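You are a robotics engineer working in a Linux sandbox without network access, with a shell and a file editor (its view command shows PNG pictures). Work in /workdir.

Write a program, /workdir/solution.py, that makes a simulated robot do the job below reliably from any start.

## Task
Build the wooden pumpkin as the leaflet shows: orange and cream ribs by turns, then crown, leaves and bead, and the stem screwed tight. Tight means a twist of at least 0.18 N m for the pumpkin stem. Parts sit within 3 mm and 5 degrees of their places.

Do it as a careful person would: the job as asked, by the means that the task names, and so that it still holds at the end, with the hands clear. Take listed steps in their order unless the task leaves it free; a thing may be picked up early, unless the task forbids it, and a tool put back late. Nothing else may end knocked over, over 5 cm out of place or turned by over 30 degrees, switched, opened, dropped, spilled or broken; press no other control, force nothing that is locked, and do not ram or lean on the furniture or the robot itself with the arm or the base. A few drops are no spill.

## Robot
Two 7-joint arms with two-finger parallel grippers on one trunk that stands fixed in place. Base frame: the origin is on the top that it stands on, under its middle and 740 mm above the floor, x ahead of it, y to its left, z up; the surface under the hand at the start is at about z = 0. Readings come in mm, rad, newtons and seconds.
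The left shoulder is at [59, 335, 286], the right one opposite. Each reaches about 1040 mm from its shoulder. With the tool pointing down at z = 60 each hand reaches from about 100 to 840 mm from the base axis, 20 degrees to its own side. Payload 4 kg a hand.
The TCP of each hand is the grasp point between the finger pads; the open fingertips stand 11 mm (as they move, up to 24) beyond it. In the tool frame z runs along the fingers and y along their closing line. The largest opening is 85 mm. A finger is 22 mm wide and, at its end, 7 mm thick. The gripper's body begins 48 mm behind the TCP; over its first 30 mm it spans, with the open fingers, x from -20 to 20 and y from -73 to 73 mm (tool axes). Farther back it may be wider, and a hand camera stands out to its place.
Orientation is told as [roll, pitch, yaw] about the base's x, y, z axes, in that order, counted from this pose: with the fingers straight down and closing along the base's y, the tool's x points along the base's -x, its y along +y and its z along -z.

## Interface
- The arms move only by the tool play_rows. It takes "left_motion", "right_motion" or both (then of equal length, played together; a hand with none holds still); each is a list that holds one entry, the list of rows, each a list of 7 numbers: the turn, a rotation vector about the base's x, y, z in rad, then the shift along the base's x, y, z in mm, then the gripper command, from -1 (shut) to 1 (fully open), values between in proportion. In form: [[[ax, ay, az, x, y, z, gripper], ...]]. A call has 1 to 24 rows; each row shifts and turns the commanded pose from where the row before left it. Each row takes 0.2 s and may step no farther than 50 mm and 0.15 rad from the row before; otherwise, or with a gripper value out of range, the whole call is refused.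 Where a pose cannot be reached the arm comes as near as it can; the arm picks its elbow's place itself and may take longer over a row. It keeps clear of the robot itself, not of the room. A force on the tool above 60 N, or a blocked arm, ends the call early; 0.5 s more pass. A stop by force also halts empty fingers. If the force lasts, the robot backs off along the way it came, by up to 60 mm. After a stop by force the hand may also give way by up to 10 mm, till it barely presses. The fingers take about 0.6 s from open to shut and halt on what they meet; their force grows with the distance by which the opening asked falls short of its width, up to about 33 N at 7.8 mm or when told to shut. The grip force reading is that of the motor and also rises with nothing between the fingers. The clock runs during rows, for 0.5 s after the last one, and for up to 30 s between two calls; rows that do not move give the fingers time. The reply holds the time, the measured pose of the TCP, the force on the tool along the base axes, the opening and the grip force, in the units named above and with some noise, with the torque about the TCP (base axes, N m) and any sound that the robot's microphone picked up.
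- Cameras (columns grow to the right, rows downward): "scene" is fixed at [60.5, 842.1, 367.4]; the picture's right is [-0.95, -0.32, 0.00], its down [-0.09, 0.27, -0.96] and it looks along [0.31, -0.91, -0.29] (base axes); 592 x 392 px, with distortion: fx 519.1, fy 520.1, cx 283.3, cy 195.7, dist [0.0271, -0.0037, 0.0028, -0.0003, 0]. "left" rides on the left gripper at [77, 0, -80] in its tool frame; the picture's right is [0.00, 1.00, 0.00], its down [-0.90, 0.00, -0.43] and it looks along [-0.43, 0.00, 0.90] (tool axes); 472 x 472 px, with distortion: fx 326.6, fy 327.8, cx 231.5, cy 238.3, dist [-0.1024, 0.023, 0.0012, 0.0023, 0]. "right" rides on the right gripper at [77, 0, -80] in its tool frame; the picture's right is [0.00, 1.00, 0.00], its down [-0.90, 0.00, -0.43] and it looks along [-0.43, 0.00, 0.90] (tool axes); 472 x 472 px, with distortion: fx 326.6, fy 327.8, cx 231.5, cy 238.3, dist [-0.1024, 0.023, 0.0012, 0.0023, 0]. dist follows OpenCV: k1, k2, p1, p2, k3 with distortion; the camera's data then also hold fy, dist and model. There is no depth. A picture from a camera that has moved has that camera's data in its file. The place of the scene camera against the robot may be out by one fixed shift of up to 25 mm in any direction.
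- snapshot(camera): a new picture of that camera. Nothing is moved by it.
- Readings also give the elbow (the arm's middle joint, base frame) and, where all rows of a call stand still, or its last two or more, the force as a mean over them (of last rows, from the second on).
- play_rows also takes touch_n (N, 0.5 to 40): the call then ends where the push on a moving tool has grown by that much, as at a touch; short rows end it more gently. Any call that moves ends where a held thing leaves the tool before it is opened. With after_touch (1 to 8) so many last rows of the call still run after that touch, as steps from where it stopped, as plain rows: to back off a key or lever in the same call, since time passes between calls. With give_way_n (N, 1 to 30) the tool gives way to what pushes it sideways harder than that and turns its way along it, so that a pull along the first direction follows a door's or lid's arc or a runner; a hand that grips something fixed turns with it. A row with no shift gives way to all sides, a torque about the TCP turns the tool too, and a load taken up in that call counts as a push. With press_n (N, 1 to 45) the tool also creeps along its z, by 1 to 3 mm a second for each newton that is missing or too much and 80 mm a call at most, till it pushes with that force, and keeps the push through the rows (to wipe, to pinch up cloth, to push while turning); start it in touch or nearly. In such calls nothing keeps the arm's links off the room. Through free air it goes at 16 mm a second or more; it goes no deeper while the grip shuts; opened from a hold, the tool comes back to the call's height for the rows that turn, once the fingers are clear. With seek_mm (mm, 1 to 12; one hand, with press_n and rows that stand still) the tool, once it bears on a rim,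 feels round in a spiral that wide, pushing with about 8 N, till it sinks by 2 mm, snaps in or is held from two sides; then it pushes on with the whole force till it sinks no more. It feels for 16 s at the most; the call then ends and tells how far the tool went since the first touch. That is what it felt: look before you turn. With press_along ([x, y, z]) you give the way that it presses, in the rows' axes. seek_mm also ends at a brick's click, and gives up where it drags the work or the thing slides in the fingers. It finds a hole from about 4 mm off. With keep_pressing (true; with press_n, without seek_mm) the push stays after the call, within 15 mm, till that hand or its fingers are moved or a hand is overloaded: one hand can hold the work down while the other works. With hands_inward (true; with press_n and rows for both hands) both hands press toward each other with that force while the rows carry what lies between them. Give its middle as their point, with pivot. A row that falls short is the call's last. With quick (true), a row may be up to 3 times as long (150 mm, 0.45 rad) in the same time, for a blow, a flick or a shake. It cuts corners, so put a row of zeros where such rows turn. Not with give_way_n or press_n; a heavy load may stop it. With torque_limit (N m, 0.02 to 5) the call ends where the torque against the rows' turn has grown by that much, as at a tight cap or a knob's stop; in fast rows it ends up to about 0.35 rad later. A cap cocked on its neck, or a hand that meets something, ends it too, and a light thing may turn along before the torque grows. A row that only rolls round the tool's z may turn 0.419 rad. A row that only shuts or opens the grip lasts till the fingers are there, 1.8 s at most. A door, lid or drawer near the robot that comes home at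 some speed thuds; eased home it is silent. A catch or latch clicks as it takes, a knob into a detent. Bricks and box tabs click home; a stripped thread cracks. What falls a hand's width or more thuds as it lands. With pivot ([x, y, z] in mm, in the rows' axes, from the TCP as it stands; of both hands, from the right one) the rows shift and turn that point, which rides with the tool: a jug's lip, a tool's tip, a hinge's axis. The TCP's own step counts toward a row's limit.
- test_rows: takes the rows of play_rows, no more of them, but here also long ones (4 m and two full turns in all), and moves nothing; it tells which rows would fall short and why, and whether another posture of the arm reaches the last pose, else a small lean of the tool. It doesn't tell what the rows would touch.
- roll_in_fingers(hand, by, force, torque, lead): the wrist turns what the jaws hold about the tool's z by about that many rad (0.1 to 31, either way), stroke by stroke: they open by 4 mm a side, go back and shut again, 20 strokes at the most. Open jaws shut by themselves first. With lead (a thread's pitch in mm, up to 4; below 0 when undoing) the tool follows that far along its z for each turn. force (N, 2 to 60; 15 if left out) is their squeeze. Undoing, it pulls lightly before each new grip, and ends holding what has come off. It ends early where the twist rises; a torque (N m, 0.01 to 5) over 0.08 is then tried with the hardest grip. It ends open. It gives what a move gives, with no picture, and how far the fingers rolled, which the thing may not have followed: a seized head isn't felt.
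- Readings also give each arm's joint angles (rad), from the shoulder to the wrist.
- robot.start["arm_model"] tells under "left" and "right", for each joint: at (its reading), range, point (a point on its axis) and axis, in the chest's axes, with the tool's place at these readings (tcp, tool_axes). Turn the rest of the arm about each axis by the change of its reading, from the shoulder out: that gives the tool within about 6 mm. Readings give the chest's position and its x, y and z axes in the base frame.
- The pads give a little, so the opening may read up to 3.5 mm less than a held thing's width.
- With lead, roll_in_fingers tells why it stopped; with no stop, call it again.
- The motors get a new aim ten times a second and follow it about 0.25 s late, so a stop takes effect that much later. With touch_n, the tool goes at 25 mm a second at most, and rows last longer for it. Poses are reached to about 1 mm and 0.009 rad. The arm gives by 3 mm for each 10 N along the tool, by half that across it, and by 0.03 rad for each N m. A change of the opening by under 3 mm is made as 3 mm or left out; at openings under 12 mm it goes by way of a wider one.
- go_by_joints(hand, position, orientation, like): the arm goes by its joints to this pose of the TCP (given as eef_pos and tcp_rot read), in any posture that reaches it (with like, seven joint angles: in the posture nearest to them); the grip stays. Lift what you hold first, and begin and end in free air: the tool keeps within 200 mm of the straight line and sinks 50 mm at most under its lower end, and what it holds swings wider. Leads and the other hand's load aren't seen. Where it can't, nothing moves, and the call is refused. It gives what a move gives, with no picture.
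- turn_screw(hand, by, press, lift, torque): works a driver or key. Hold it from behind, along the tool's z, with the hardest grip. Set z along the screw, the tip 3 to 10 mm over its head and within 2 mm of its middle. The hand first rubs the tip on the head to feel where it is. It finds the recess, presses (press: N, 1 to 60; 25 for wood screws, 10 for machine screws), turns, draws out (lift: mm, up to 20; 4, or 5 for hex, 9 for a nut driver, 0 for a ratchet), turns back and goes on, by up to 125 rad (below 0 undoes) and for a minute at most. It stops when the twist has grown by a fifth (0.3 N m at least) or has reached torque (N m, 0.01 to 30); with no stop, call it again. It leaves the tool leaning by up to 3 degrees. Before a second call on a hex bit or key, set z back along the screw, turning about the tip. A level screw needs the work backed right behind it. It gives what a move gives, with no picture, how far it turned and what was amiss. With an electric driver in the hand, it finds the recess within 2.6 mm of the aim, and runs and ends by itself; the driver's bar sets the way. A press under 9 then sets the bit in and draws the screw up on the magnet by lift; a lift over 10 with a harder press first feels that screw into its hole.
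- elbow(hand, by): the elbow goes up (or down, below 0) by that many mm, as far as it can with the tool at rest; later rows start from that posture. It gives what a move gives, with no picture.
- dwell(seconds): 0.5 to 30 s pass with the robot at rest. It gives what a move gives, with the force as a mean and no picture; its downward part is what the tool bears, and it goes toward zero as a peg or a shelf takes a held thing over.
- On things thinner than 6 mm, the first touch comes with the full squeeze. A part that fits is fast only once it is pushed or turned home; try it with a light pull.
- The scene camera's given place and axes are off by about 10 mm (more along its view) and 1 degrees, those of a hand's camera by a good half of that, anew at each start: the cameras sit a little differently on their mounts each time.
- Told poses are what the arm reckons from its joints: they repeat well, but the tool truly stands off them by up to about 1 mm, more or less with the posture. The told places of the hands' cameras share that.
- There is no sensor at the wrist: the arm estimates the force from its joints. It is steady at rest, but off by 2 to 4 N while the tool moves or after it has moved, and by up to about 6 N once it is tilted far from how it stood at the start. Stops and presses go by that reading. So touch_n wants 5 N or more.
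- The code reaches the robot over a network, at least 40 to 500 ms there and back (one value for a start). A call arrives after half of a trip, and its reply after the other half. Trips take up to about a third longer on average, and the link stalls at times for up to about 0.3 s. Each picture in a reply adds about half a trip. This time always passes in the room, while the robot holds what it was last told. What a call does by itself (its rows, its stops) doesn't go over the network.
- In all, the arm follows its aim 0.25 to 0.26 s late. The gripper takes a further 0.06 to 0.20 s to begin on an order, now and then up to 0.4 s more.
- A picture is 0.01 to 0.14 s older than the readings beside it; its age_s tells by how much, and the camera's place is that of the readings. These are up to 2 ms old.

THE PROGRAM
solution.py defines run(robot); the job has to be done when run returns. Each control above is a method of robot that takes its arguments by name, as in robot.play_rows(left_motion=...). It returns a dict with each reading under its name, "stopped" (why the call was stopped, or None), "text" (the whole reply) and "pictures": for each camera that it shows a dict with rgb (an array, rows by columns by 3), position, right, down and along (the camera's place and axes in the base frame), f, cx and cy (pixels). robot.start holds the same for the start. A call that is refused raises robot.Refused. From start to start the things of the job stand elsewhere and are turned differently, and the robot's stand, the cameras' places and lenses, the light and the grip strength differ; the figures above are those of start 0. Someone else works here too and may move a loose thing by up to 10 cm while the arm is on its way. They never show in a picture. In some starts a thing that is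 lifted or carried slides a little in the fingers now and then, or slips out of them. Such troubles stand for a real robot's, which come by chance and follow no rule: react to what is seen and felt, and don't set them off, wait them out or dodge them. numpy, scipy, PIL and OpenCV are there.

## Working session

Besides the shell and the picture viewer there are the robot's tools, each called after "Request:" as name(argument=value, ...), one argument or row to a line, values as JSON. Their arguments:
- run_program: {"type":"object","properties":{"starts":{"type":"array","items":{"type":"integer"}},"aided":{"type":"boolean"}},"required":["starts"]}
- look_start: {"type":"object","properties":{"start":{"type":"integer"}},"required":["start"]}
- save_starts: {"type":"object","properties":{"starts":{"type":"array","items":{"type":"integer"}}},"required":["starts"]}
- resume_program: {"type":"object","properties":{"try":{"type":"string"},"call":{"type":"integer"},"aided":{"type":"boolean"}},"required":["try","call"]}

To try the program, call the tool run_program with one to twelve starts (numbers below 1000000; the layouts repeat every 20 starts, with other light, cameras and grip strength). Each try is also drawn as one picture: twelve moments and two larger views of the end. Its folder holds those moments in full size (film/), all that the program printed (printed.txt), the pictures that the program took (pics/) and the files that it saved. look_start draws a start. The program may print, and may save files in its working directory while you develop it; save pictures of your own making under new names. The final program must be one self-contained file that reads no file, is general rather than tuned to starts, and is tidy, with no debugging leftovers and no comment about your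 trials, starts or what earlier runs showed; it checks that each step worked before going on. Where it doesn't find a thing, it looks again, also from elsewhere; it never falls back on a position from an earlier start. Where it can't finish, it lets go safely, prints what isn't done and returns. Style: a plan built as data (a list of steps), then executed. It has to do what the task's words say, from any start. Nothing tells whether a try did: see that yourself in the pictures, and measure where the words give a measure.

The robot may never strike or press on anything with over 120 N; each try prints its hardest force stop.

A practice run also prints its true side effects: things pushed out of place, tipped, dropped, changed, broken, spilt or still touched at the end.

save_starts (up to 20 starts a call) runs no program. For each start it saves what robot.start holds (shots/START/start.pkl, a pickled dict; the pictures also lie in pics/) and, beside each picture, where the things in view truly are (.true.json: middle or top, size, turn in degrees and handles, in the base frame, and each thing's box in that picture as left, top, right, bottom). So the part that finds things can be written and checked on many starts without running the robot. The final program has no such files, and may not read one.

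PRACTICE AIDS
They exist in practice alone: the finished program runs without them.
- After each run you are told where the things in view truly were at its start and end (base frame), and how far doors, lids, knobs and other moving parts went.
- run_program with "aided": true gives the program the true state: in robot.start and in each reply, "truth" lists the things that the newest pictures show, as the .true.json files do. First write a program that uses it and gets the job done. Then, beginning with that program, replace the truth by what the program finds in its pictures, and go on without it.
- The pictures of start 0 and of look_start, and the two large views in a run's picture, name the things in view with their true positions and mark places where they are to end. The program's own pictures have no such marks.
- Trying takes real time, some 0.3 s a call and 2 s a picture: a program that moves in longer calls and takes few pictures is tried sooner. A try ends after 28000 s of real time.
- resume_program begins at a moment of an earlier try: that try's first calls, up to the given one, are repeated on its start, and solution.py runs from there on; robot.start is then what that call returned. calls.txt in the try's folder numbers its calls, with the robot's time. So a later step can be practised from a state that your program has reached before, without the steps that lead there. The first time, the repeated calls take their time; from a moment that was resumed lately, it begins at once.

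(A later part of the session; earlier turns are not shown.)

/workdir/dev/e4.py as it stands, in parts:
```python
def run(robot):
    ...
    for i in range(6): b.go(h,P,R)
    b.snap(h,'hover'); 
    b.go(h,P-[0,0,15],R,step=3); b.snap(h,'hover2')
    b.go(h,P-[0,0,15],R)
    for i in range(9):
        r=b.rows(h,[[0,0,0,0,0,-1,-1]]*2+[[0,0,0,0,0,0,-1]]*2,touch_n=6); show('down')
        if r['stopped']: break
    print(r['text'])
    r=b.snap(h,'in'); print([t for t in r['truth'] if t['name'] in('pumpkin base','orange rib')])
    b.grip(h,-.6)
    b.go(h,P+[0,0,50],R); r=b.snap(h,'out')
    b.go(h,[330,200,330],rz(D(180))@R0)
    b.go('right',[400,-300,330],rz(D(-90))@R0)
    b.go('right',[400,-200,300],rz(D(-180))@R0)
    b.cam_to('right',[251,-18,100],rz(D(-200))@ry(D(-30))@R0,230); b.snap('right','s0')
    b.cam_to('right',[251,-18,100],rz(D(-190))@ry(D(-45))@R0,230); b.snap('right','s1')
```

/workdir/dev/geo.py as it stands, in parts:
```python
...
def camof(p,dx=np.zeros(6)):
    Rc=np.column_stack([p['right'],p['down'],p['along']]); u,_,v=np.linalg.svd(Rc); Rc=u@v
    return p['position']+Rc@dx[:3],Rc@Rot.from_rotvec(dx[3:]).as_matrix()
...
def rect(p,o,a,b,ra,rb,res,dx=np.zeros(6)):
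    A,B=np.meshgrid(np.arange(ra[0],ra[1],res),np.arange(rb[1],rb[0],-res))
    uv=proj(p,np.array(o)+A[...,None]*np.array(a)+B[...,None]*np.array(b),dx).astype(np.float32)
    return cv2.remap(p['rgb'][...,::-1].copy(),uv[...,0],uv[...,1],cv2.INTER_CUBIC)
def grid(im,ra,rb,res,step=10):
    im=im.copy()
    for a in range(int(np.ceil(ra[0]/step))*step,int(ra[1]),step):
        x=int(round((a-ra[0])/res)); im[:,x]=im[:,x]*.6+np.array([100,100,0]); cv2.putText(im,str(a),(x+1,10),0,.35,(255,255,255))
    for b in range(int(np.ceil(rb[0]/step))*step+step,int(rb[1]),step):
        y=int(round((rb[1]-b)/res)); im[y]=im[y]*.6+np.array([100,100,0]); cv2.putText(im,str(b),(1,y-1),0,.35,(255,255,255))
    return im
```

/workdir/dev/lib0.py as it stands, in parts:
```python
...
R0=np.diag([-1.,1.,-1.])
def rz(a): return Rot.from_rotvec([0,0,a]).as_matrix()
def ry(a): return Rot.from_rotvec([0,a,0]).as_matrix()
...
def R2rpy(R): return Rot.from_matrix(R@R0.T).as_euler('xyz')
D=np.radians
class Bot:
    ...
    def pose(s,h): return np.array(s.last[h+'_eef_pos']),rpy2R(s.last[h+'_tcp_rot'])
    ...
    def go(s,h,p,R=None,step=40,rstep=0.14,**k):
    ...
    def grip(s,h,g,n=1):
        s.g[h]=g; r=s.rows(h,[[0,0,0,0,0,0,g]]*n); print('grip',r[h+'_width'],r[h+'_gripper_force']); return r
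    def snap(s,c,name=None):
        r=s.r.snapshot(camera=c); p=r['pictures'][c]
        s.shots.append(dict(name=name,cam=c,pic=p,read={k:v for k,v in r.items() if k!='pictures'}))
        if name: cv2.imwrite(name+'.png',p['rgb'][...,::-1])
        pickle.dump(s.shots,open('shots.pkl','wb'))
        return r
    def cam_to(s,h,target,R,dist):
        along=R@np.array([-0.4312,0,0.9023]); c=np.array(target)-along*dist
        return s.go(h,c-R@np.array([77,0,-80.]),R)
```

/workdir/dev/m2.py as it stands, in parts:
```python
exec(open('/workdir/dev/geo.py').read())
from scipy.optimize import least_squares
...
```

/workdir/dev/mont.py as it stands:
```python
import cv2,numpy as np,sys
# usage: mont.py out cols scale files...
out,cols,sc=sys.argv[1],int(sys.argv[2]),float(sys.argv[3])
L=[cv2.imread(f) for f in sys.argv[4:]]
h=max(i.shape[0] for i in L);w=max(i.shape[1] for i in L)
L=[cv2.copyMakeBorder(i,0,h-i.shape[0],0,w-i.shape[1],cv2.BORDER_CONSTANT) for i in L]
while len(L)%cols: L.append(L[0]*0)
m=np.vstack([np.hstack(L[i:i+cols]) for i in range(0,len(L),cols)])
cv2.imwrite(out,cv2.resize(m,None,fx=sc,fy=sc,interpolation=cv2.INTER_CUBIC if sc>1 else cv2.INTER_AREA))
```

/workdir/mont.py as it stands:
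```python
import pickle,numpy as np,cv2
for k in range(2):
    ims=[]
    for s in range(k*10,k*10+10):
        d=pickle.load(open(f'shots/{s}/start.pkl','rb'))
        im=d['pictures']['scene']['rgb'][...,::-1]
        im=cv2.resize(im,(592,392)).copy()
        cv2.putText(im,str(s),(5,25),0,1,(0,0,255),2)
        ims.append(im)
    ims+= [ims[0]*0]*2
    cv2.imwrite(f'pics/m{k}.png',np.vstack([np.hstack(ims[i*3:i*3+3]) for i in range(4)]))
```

```bash
cd /workdir; cut -c1-130 runs/006_start0/printed.txt | head -52; cd runs/006_start0; python3 ../../dev/mont.py ../../pics/a.png 3 1.0 hover.png hover2.png in.png out.png s0.png s1.png
```

```text
go left [384 270 300] err [ 0.5 -0.1 -0.7] [ 0.002 -0.    -0.002] F [1.3, 0.2, -0.2] t 47.3
go left [264.6  51.2 290. ] err [-0.8 -0.7  1.1] [-0.002  0.     0.005] F [1.5, -1.5, 0.4] t 50.3
go left [264.6  51.2 165. ] err [ 0.4  1.4 -0.5] [ 0.002 -0.     0.002] F [1.2, -1.7, 0.1] t 51.8
zero [ 0.5  1.2 -0.3] [ 2. -0.  2.] [1.2, -1.7, 0.0] [0.38, 0.43, -0.02]
zero [ 0.5  1.1 -0.3] [ 2. -0.  2.] [1.2, -1.7, 0.0] [0.39, 0.43, -0.01]
zero [ 0.5  1.1 -0.3] [ 2. -0.  2.] [1.2, -1.7, 0.0] [0.38, 0.43, -0.01]
+.3x [ 0.5  1.1 -0.3] [ 2. -0.  2.] [1.3, -1.7, 0.0] [0.38, 0.44, -0.01]
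+.3x [ 1.7  1.1 -0.1] [ 2. -0.  2.] [2.1, -1.6, 0.5] [0.29, 0.42, -0.04]
+.3x [1.6 1.1 0. ] [ 2. -0.  2.] [2.0, -1.6, 0.5] [0.3, 0.42, -0.04]
+.3x [ 1.5  1.1 -0.1] [ 2. -0.  2.] [2.0, -1.6, 0.4] [0.29, 0.41, -0.04]
+.3x [ 1.5  1.1 -0.1] [ 2. -0.  2.] [2.0, -1.6, 0.4] [0.3, 0.41, -0.04]
+.3x [ 2.3  0.6 -0.2] [ 2. -0.  2.] [1.4, -0.6, 0.4] [0.08, 0.28, -0.04]
-.3x [2.2 0.4 0. ] [ 2. -0.  2.] [1.4, -0.6, 0.6] [0.09, 0.28, -0.05]
-.3x [ 2.2  0.4 -0.1] [ 2. -0.  2.] [1.5, -0.7, 0.7] [0.09, 0.29, -0.04]
-.3x [ 2.2  0.4 -0.1] [ 2. -0.  2.] [1.5, -0.6, 0.6] [0.09, 0.28, -0.04]
-.3x [ 1.1  0.1 -0.2] [ 1. -0. -0.] [1.7, -1.2, 1.1] [0.18, 0.28, -0.08]
-.3x [ 1.2  0.1 -0.1] [ 1. -0.  2.] [1.8, -1.2, 1.1] [0.19, 0.3, -0.07]
-.3x [ 0.9  1.3 -0.3] [ 1. -0.  2.] [1.2, -1.5, 0.7] [0.22, 0.25, -0.07]
+2rx [ 0.9  1.2 -0.2] [ 1. -0.  2.] [1.1, -1.4, 0.7] [0.22, 0.24, -0.06]
+2rx [ 0.9  1.2 -0.2] [ 1. -0.  2.] [1.2, -1.4, 0.7] [0.21, 0.25, -0.05]
+2rx [ 1.   0.9 -0.2] [ 9.  1. -0.] [0.9, -1.3, 0.6] [0.23, 0.22, -0.11]
+2rx [ 1.   1.1 -0.3] [10.  2.  2.] [0.9, -1.3, 0.7] [0.22, 0.22, -0.11]
+2rx [ 1.   1.1 -0.2] [10.  2.  2.] [0.9, -1.3, 0.6] [0.22, 0.22, -0.11]
-2rx [ 1.   1.1 -0.3] [10.  2.  2.] [0.8, -1.3, 0.7] [0.22, 0.22, -0.11]
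-2rx [ 1.   1.1 -0.3] [10.  2.  2.] [0.9, -1.3, 0.7] [0.22, 0.22, -0.11]
-2rx [ 1.   1.1 -0.3] [10.  2.  2.] [0.9, -1.3, 0.7] [0.21, 0.22, -0.11]
-2rx [ 1.   1.1 -0.3] [10.  2.  2.] [1.0, -1.3, 0.7] [0.21, 0.23, -0.12]
-2rx [ 0.9  1.4 -0.5] [ 2. -0.  2.] [0.5, -1.1, 0.7] [0.22, 0.25, -0.06]
go left [264.6  51.2 165. ] err [ 0.2 -0.7  0.7] [ 0.002 -0.     0.001] F [0.6, -1.4, 0.7] t 77.6
go left [264.6  51.2 165. ] err [ 0.   0.4 -0.4] [ 0.002 -0.     0.002] F [-0.2, -0.9, 0.8] t 78.6
go left [264.6  51.2 165. ] err [-0.5 -0.4  0.1] [ 0.002 -0.    -0.007] F [0.1, -1.5, 1.4] t 79.6
go left [264.6  51.2 165. ] err [-0.4 -0.  -0.2] [ 0.002 -0.     0.002] F [-0.1, -1.0, 2.1] t 80.6
go left [264.6  51.2 165. ] err [ 0.6  0.4 -0.6] [-0.006 -0.004  0.002] F [-0.4, -0.6, 1.2] t 81.6
go left [264.6  51.2 165. ] err [-0.5 -0.2  1. ] [ 0.001 -0.    -0.   ] F [-0.2, -0.9, 1.5] t 82.6
go left [264.6  51.2 150. ] err [ 0.9 -0.5 -0.3] [ 0.002 -0.     0.002] F [-0.2, -1.2, 0.5] t 85.0
go left [264.6  51.2 150. ] err [-0.4  0.1 -0.1] [-0.003  0.008 -0.008] F [0.5, -0.8, 0.3] t 86.5
down [  0.   -0.  -16.8] [-1.  7. -7.] [0.5, -0.5, 0.3] [0.03, 0.17, -0.08]
down [ -0.1  -0.1 -19. ] [ 0.  2. -7.] [2.2, -0.4, 1.3] [0.27, -0.01, 0.0]
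down [  0.   -0.1 -20.4] [-1.  4. -7.] [0.9, -0.3, 1.5] [0.19, 0.07, 0.02]
down [  0.3  -0.5 -22.1] [ 1.  5. -7.] [1.5, -0.8, 2.6] [0.16, 0.24, 0.08]
down [  0.   -0.3 -23.6] [-1.  4. -7.] [1.2, -3.1, 3.2] [0.27, 0.17, 0.04]
down [  0.1  -0.3 -25.2] [-1.  4. -7.] [0.9, -3.2, 5.0] [0.38, 0.12, 0.06]
STOPPED stopped in row 4 (left hand): the force on the tool changed by as much as was asked; the commanded pose now lies on the ro
down [  0.2  -0.3 -25.2] [-1.  5. -7.] [0.9, -2.2, 0.8] [0.31, 0.12, 0.03]
time: 97.6
left_eef_pos: [264.8, 50.9, 139.8]
left_tcp_rot: [-0.005, -0.002, -1.777]
left_wrist_force: [0.9, -2.2, 0.8]
left_mean force: [0.17, -2.07, 10.52]
left_moment: [0.31, 0.12, 0.03]
left_width: 5.9
left_gripper_force: 31.3
```

View /workdir/pics/a.png

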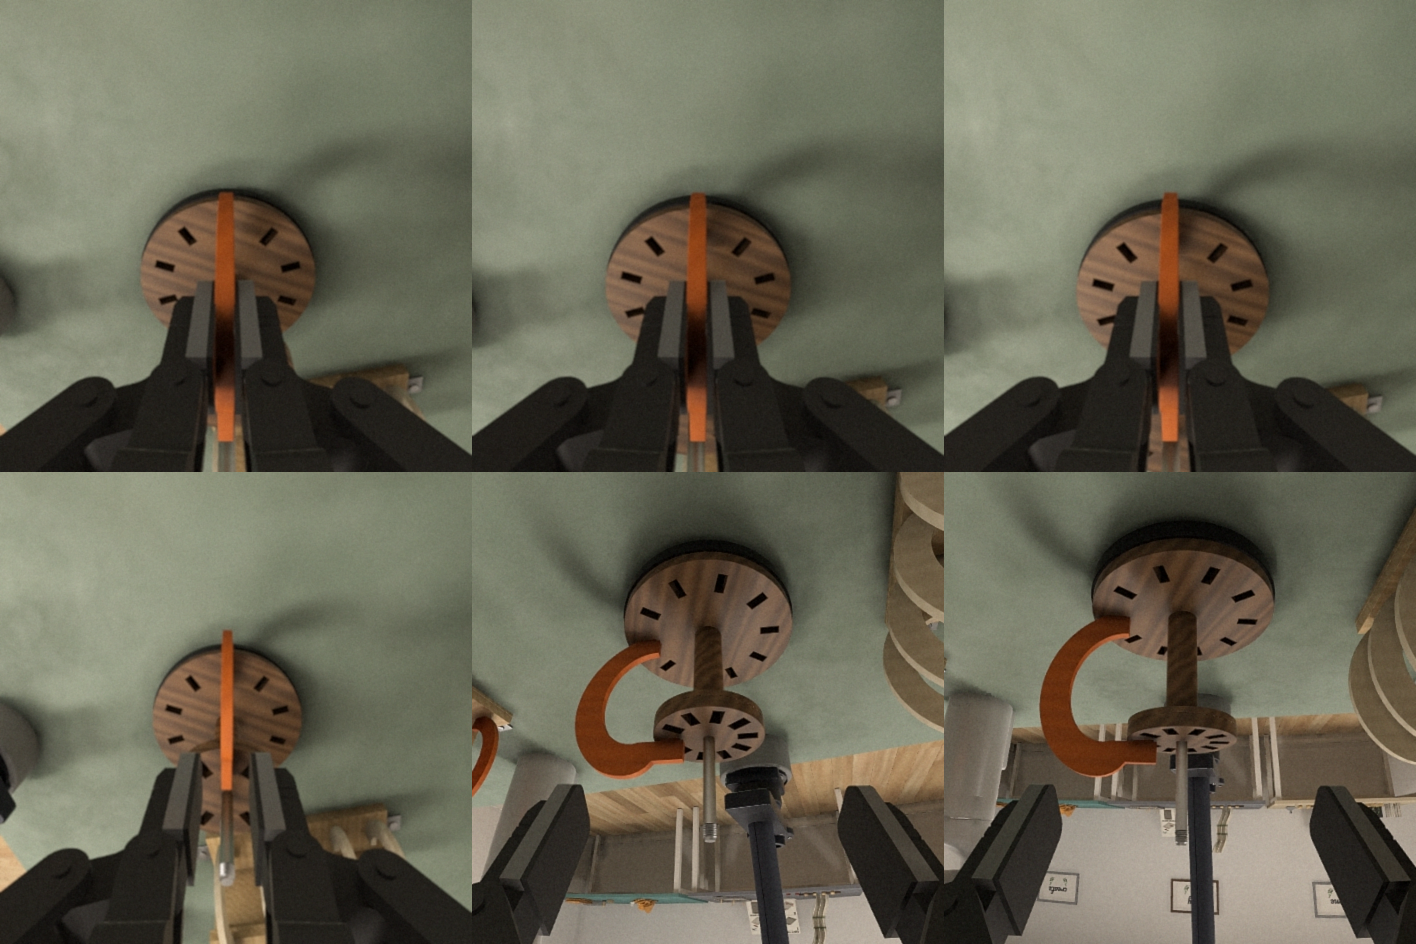

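```bash
cd /workdir
cat > dev/m3.py <<'E'
exec(open('/workdir/dev/geo.py').read())
import json
ims=[]
for s in [0,3,5,6,7,10,12,15,17,19,13,9]:
    d=pickle.load(open(f'shots/{s}/start.pkl','rb')); T=json.load(open(f'shots/{s}/pics/000_scene.true.json'))['things']
    o=np.mean([t['centre'] for t in T if t['name']=='orange rib'],0); c=np.mean([t['centre'] for t in T if t['name']=='cream rib'],0)
    m=(o+c)/2; m[2]=0; v=(o-c)/np.linalg.norm(o-c); u=np.cross(v,[0,0,1])
    ra,rb=(-1100,1100),(-800,900)
    im=rect(d['pictures']['scene'],m,-v,u,ra,rb,5)
    for h in ['left','right']:
        p=d['pictures'][h]; i2=rect(p,m,-v,u,ra,rb,5)
        A,B=np.meshgrid(np.arange(ra[0],ra[1],5),np.arange(rb[1],rb[0],-5)); X=m-A[...,None]*v+B[...,None]*u
        c_,Rc=camof(p); Y=(X-c_)@Rc; ok=(Y[...,2]>0)&(np.abs(Y[...,:2]/Y[...,2:]).max(-1)<.72)
        im[ok]=i2[ok]
    im=grid(im,ra,rb,5,200)
    for P in [(60,330),(60,-330),(0,0)]:
        P=np.array([*P,0])-m; cv2.circle(im,(int((-P@v-ra[0])/5),int((rb[1]-P@u)/5)),8,(0,0,255),2)
    cv2.putText(im,str(s),(20,40),0,1,(0,0,255),2); ims.append(im)
cv2.imwrite('pics/a.png',np.vstack([np.hstack(ims[i:i+4]) for i in (0,4,8)]))
E
python3 dev/m3.py
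```

```text
(no output)
```

View /workdir/pics/a.png

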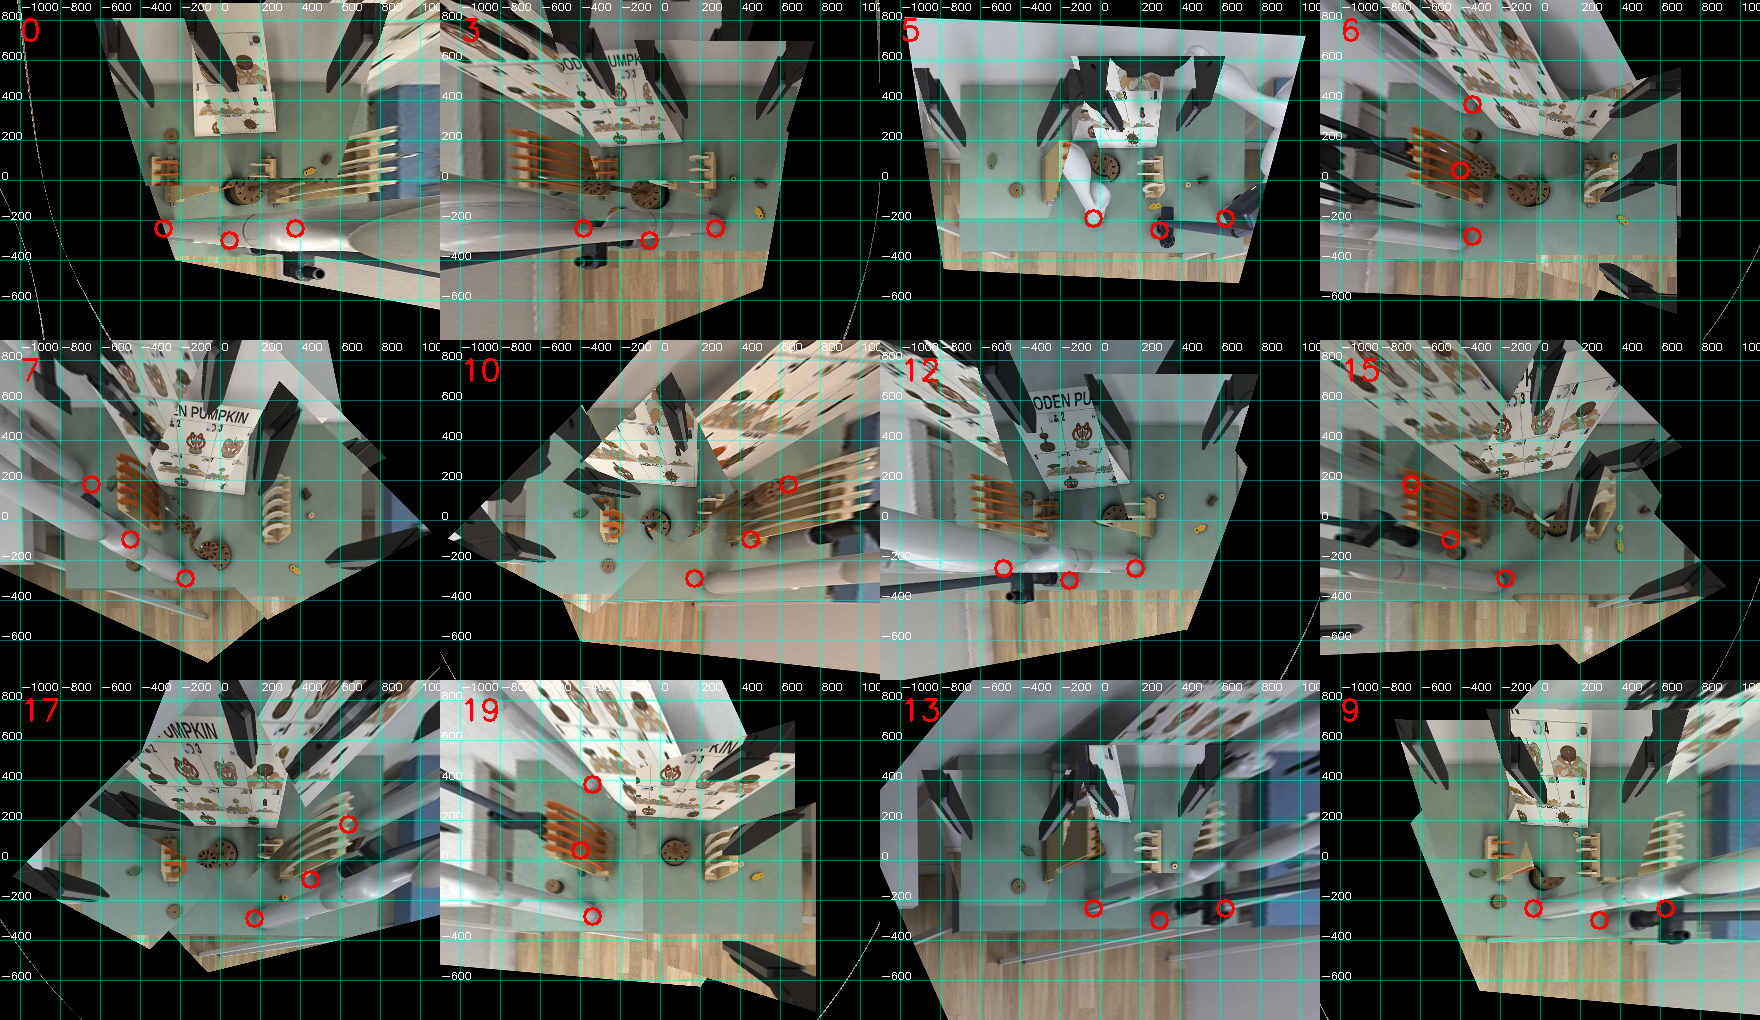

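```bash
cd /workdir
cat > dev/e5.py <<'E'
def run(robot):
    b=Bot(robot)
    def gj(h,p,R,**k):
        try:
            r=robot.go_by_joints(hand=h,position=list(map(float,p)),orientation=list(map(float,R2rpy(R))),**k); b.last=r
            print('gj',r['time'],r[h+'_eef_pos'],r[h+'_tcp_rot'],r[h+'_joint angles'],r['stopped'],r['text'].split('\n')[-1])
        except robot.Refused as e: print('refused',e)
    def tr(h,row):
        r=robot.test_rows(**{h+'_motion':[[row]]}); print('test',{k:v for k,v in r.items() if k!='truth'})
    tr('left',[0,0,0,0,0,-100,1]); tr('left',[0,0,1.5,0,0,0,1]); tr('left',[0,0,-1.5,0,0,0,1]); tr('left',[0,0,0,-400,-170,0,1]);tr('left',[0,0,0,600,0,0,1])
    gj('left',[450,200,330],rz(D(180))@R0)
    gj('left',[450,200,330],rz(D(-20))@R0)
    gj('left',[450,200,330],rz(D(-70))@R0)
    gj('left',[450,200,330],rz(D(90))@R0,like=[0.3,0.3,0,1.5,0,1.4,0])
    gj('left',[100,750,330],rz(D(90))@R0,like=[-1.5,0.3,0,1.5,0,1.4,0])
    gj('left',[250,0,330],rz(D(90))@R0,like=[1,0.3,0,1.5,0,1.4,0])
    gj('left',[560,50,330],rz(D(90))@R0,like=[1,0.3,0,1.5,0,1.4,0])
    gj('right',[330,-150,350],rz(D(30))@ry(D(-64.5))@R0)
    R=rz(D(25))@ry(D(-64.5))@R0
    b.cam_to('right',[560,50,420],R,330)
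    for i,(yaw,g) in enumerate([(115,1),(205,1),(205,-1),(115,-1)]):
        b.g['left']=g; b.go('left',[560,50,330],rz(D(yaw))@R0); b.grip('left',g); b.snap('right',f'g{i}'); b.shots[-1]['pose']=b.pose('left')
    b.snap('left','shut')
E
cat dev/lib0.py dev/e5.py > solution.py
```

```text
(no output)
```

Request:
run_program(
  starts=[0],
)

```text
start 0: the program ran to its end; ended at 66 s after 27 calls; force stops 0; side effects: none; picture: runs/007_start0/film.png
truly, at the start (base frame, mm): pumpkin base middle [251.0, -18.0, 92.0], turned 150.0 degrees; orange rib middle [216.0, 282.0, 69.0], turned -90.0 degrees; orange rib middle [258.0, 282.0, 69.0], turned -90.0 degrees; orange rib middle [300.0, 282.0, 69.0], turned -90.0 degrees; orange rib middle [342.0, 282.0, 69.0], turned -90.0 degrees; orange rib middle [384.0, 282.0, 69.0], turned -90.0 degrees; cream rib middle [216.0, -183.0, 69.0], turned 90.0 degrees; cream rib middle [258.0, -183.0, 69.0], turned 90.0 degrees; cream rib middle [300.0, -183.0, 69.0], turned 90.0 degrees; cream rib middle [342.0, -183.0, 69.0], turned 90.0 degrees; cream rib middle [384.0, -183.0, 69.0], turned 90.0 degrees; crown disc middle [521.0, 295.0, 6.0], turned -165.0 degrees; large leaf middle [394.0, 387.0, 4.0], turned -164.0 degrees; small leaf middle [345.0, -400.0, 4.0], turned -70.0 degrees; pumpkin stem middle [400.0, -477.0, 12.0], turned -122.0 degrees; leaflet middle [625.0, -23.0, 133.0], turned -88.0 degrees
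truly, at the end (base frame, mm): pumpkin base middle [251.0, -18.0, 92.0], turned 150.0 degrees; orange rib middle [216.0, 282.0, 69.0], turned -90.0 degrees; orange rib middle [258.0, 282.0, 69.0], turned -90.0 degrees; orange rib middle [300.0, 282.0, 69.0], turned -90.0 degrees; orange rib middle [342.0, 282.0, 69.0], turned -90.0 degrees; orange rib middle [384.0, 282.0, 69.0], turned -90.0 degrees; cream rib middle [216.0, -183.0, 69.0], turned 90.0 degrees; cream rib middle [258.0, -183.0, 69.0], turned 90.0 degrees; cream rib middle [300.0, -183.0, 69.0], turned 90.0 degrees; cream rib middle [342.0, -183.0, 69.0], turned 90.0 degrees; cream rib middle [384.0, -183.0, 69.0], turned 90.0 degrees; crown disc middle [521.0, 295.0, 6.0], turned -165.0 degrees; large leaf middle [394.0, 387.0, 4.0], turned -164.0 degrees; leaflet middle [625.0, -23.0, 133.0], turned -88.0 degrees
e; it does with the tool turned by [-0.262, 0.0, 0.0] rad about the base axes)", 'left hand would fall short': "row 1 (row 1: the arm would meet the robot's body; short by 6.0 mm and 0.0 rad; no clear posture reaches the last pose from here; it does with the tool turned by [-0.262, 0.0, 0.0] rad about the base axes)", 'pictures': {}}
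test {'stopped': None, 'text': 'left hand would fall short: row 1 (row 1: joint 4, 6 at its end (1 is at the shoulder); short by 342.0 mm and 0.0 rad; no clear posture reaches the last pose from here)', 'left hand would fall short': 'row 1 (row 1: joint 4, 6 at its end (1 is at the shoulder); short by 342.0 mm and 0.0 rad; no clear posture reaches the last pose from here)', 'pictures': {}}
gj 9.9 [450.2, 200.1, 329.6] [0.002, 0.002, -3.142] [0.744, 0.258, 0.565, 1.518, -0.14, 1.405, -0.171] None chest axes: [[1.0, 0.0, 0.0], [0.0, 1.0, 0.0], [0.0, 0.0, 1.0]]
gj 17.5 [449.7, 200.1, 329.7] [-0.002, 0.001, -0.351] [1.237, 0.613, 1.606, 1.532, -0.613, 1.623, -2.45] None chest axes: [[1.0, 0.0, 0.0], [0.0, 1.0, 0.0], [0.0, 0.0, 1.0]]
gj 20.0 [450.0, 200.0, 330.1] [0.002, 0.003, -1.22] [1.082, 0.349, 1.08, 1.527, -0.305, 1.45, -1.911] None chest axes: [[1.0, 0.0, 0.0], [0.0, 1.0, 0.0], [0.0, 0.0, 1.0]]
gj 29.5 [450.1, 199.9, 329.7] [0.002, -0.001, 1.572] [-0.178, 0.318, -0.691, 1.484, 0.204, 1.417, 1.049] None chest axes: [[1.0, 0.0, 0.0], [0.0, 1.0, 0.0], [0.0, 0.0, 1.0]]
gj 35.6 [100.3, 750.2, 329.8] [0.0, 0.003, 1.569] [-2.264, 0.719, -1.555, 1.438, 0.721, 1.663, 2.365] None chest axes: [[1.0, 0.0, 0.0], [0.0, 1.0, 0.0], [0.0, 0.0, 1.0]]
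gj 44.5 [250.1, -0.4, 330.0] [-0.004, 0.0, 1.569] [0.656, 0.204, -0.485, 1.581, 0.099, 1.379, 0.421] None chest axes: [[1.0, 0.0, 0.0], [0.0, 1.0, 0.0], [0.0, 0.0, 1.0]]
gj 47.4 [560.2, 49.8, 329.6] [0.002, 0.0, 1.566] [0.279, 0.733, -0.616, 0.815, 0.398, 1.686, 0.86] None chest axes: [[1.0, 0.0, 0.0], [0.0, 1.0, 0.0], [0.0, 0.0, 1.0]]
refused it found no way there; nothing moved
go right [356.4 -44.9 454.8] err [ 0.2  1.  -0.5] [-0.006  0.004  0.001] F [-0.4, 1.2, -1.7] t 50.5
go left [560  50 330] err [ 0.1  0.2 -0.4] [-0.001  0.002  0.009] F [1.5, -1.6, -0.1] t 52.1
grip 85.1 0.1
go left [560  50 330] err [-0.3  0.3 -0.1] [-0.001 -0.003  0.002] F [0.6, -1.1, 1.0] t 56.7
grip 85.1 0.1
go left [560  50 330] err [ 0.   0.5 -0.4] [-0.001 -0.003  0.   ] F [0.8, -1.0, 2.1] t 59.6
grip 0.0 26.5
go left [560  50 330] err [ 1.  -0.2 -0.3] [ 0.002 -0.004 -0.005] F [1.4, -0.7, -0.6] t 64.3
grip 0.0 26.0
```

```bash
cd /workdir; cut -c1-330 runs/007_start0/printed.txt | head -4; cat > dev/m4.py <<'E'
exec(open('/workdir/dev/geo.py').read())
S=pickle.load(open('runs/007_start0/shots.pkl','rb'))
ims=[]
for s in S[:4]:
    p,R=s['pose']; c,Rc=camof(s['pic'])
    ax=R[:,0] if abs(R[:,0]@Rc[:,2])<.5 else R[:,1]
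    ims.append(grid(rect(s['pic'],p,ax,-R[:,2],(-130,130),(-40,290),.6),(-130,130),(-40,290),.6,20))
cv2.imwrite('pics/a.png',np.hstack(ims))
E
python3 dev/m4.py
```

```text
test {'stopped': None, 'text': 'every row is in reach', 'every row is in reach': '', 'pictures': {}}
test {'stopped': None, 'text': 'every row is in reach', 'every row is in reach': '', 'pictures': {}}
test {'stopped': None, 'text': 'left hand would fall short: row 1 (row 1: joint 6, 7 at its end (1 is at the shoulder); short by 1.0 mm and 0.105 rad; another posture of the arm reaches the last pose)', 'left hand would fall short': 'row 1 (row 1: joint 6, 7 at its end (1 is at the shoulder); short by 1.0 mm and 0.105 rad; anoth
test {'stopped': None, 'text': "left hand would fall short: row 1 (row 1: the arm would meet the robot's body; short by 6.0 mm and 0.0 rad; no clear posture reaches the last pose from here; it does with the tool turned by [-0.262, 0.0, 0.0] rad about the base axes)", 'left hand would fall short': "row 1 (row 1: the arm would mee
```

View /workdir/pics/a.png

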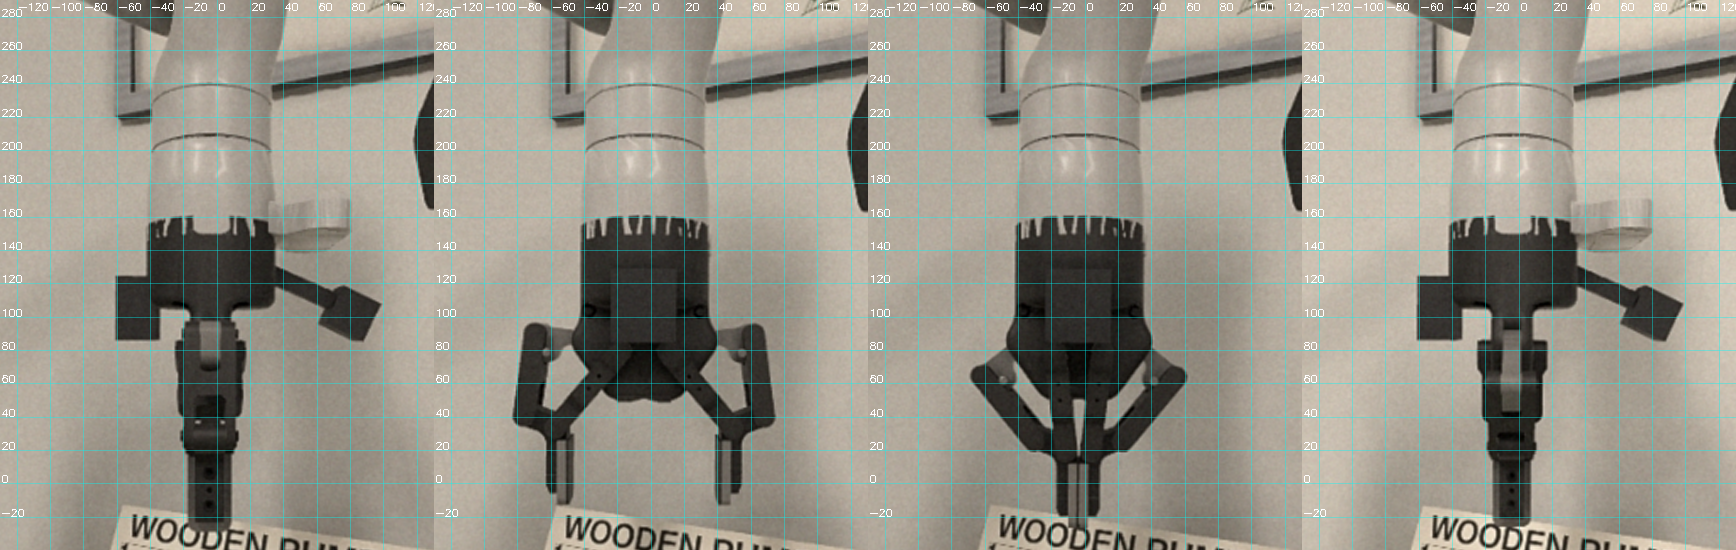

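```bash
cd /workdir
cat > dev/m5.py <<'E'
exec(open('/workdir/dev/geo.py').read())
ims=[]
for s,pl in [(2,'x'),(16,'x'),(13,'x'),(3,'x'),(18,'y'),(19,'y')]:
    d=pickle.load(open(f'shots/{s}/start.pkl','rb'))
    a=[1,0,0] if pl=='x' else [0,1,0]
    ims.append(grid(rect(d['pictures']['scene'],[0,0,0],a,[0,0,1],(-350,200),(-50,1150),1.8),(-350,200),(-50,1150),1.8,100))
cv2.imwrite('pics/a.png',np.hstack(ims))
d=pickle.load(open(f'shots/0/start.pkl','rb'))
E
python3 dev/m5.py
```

```text
(no output)
```

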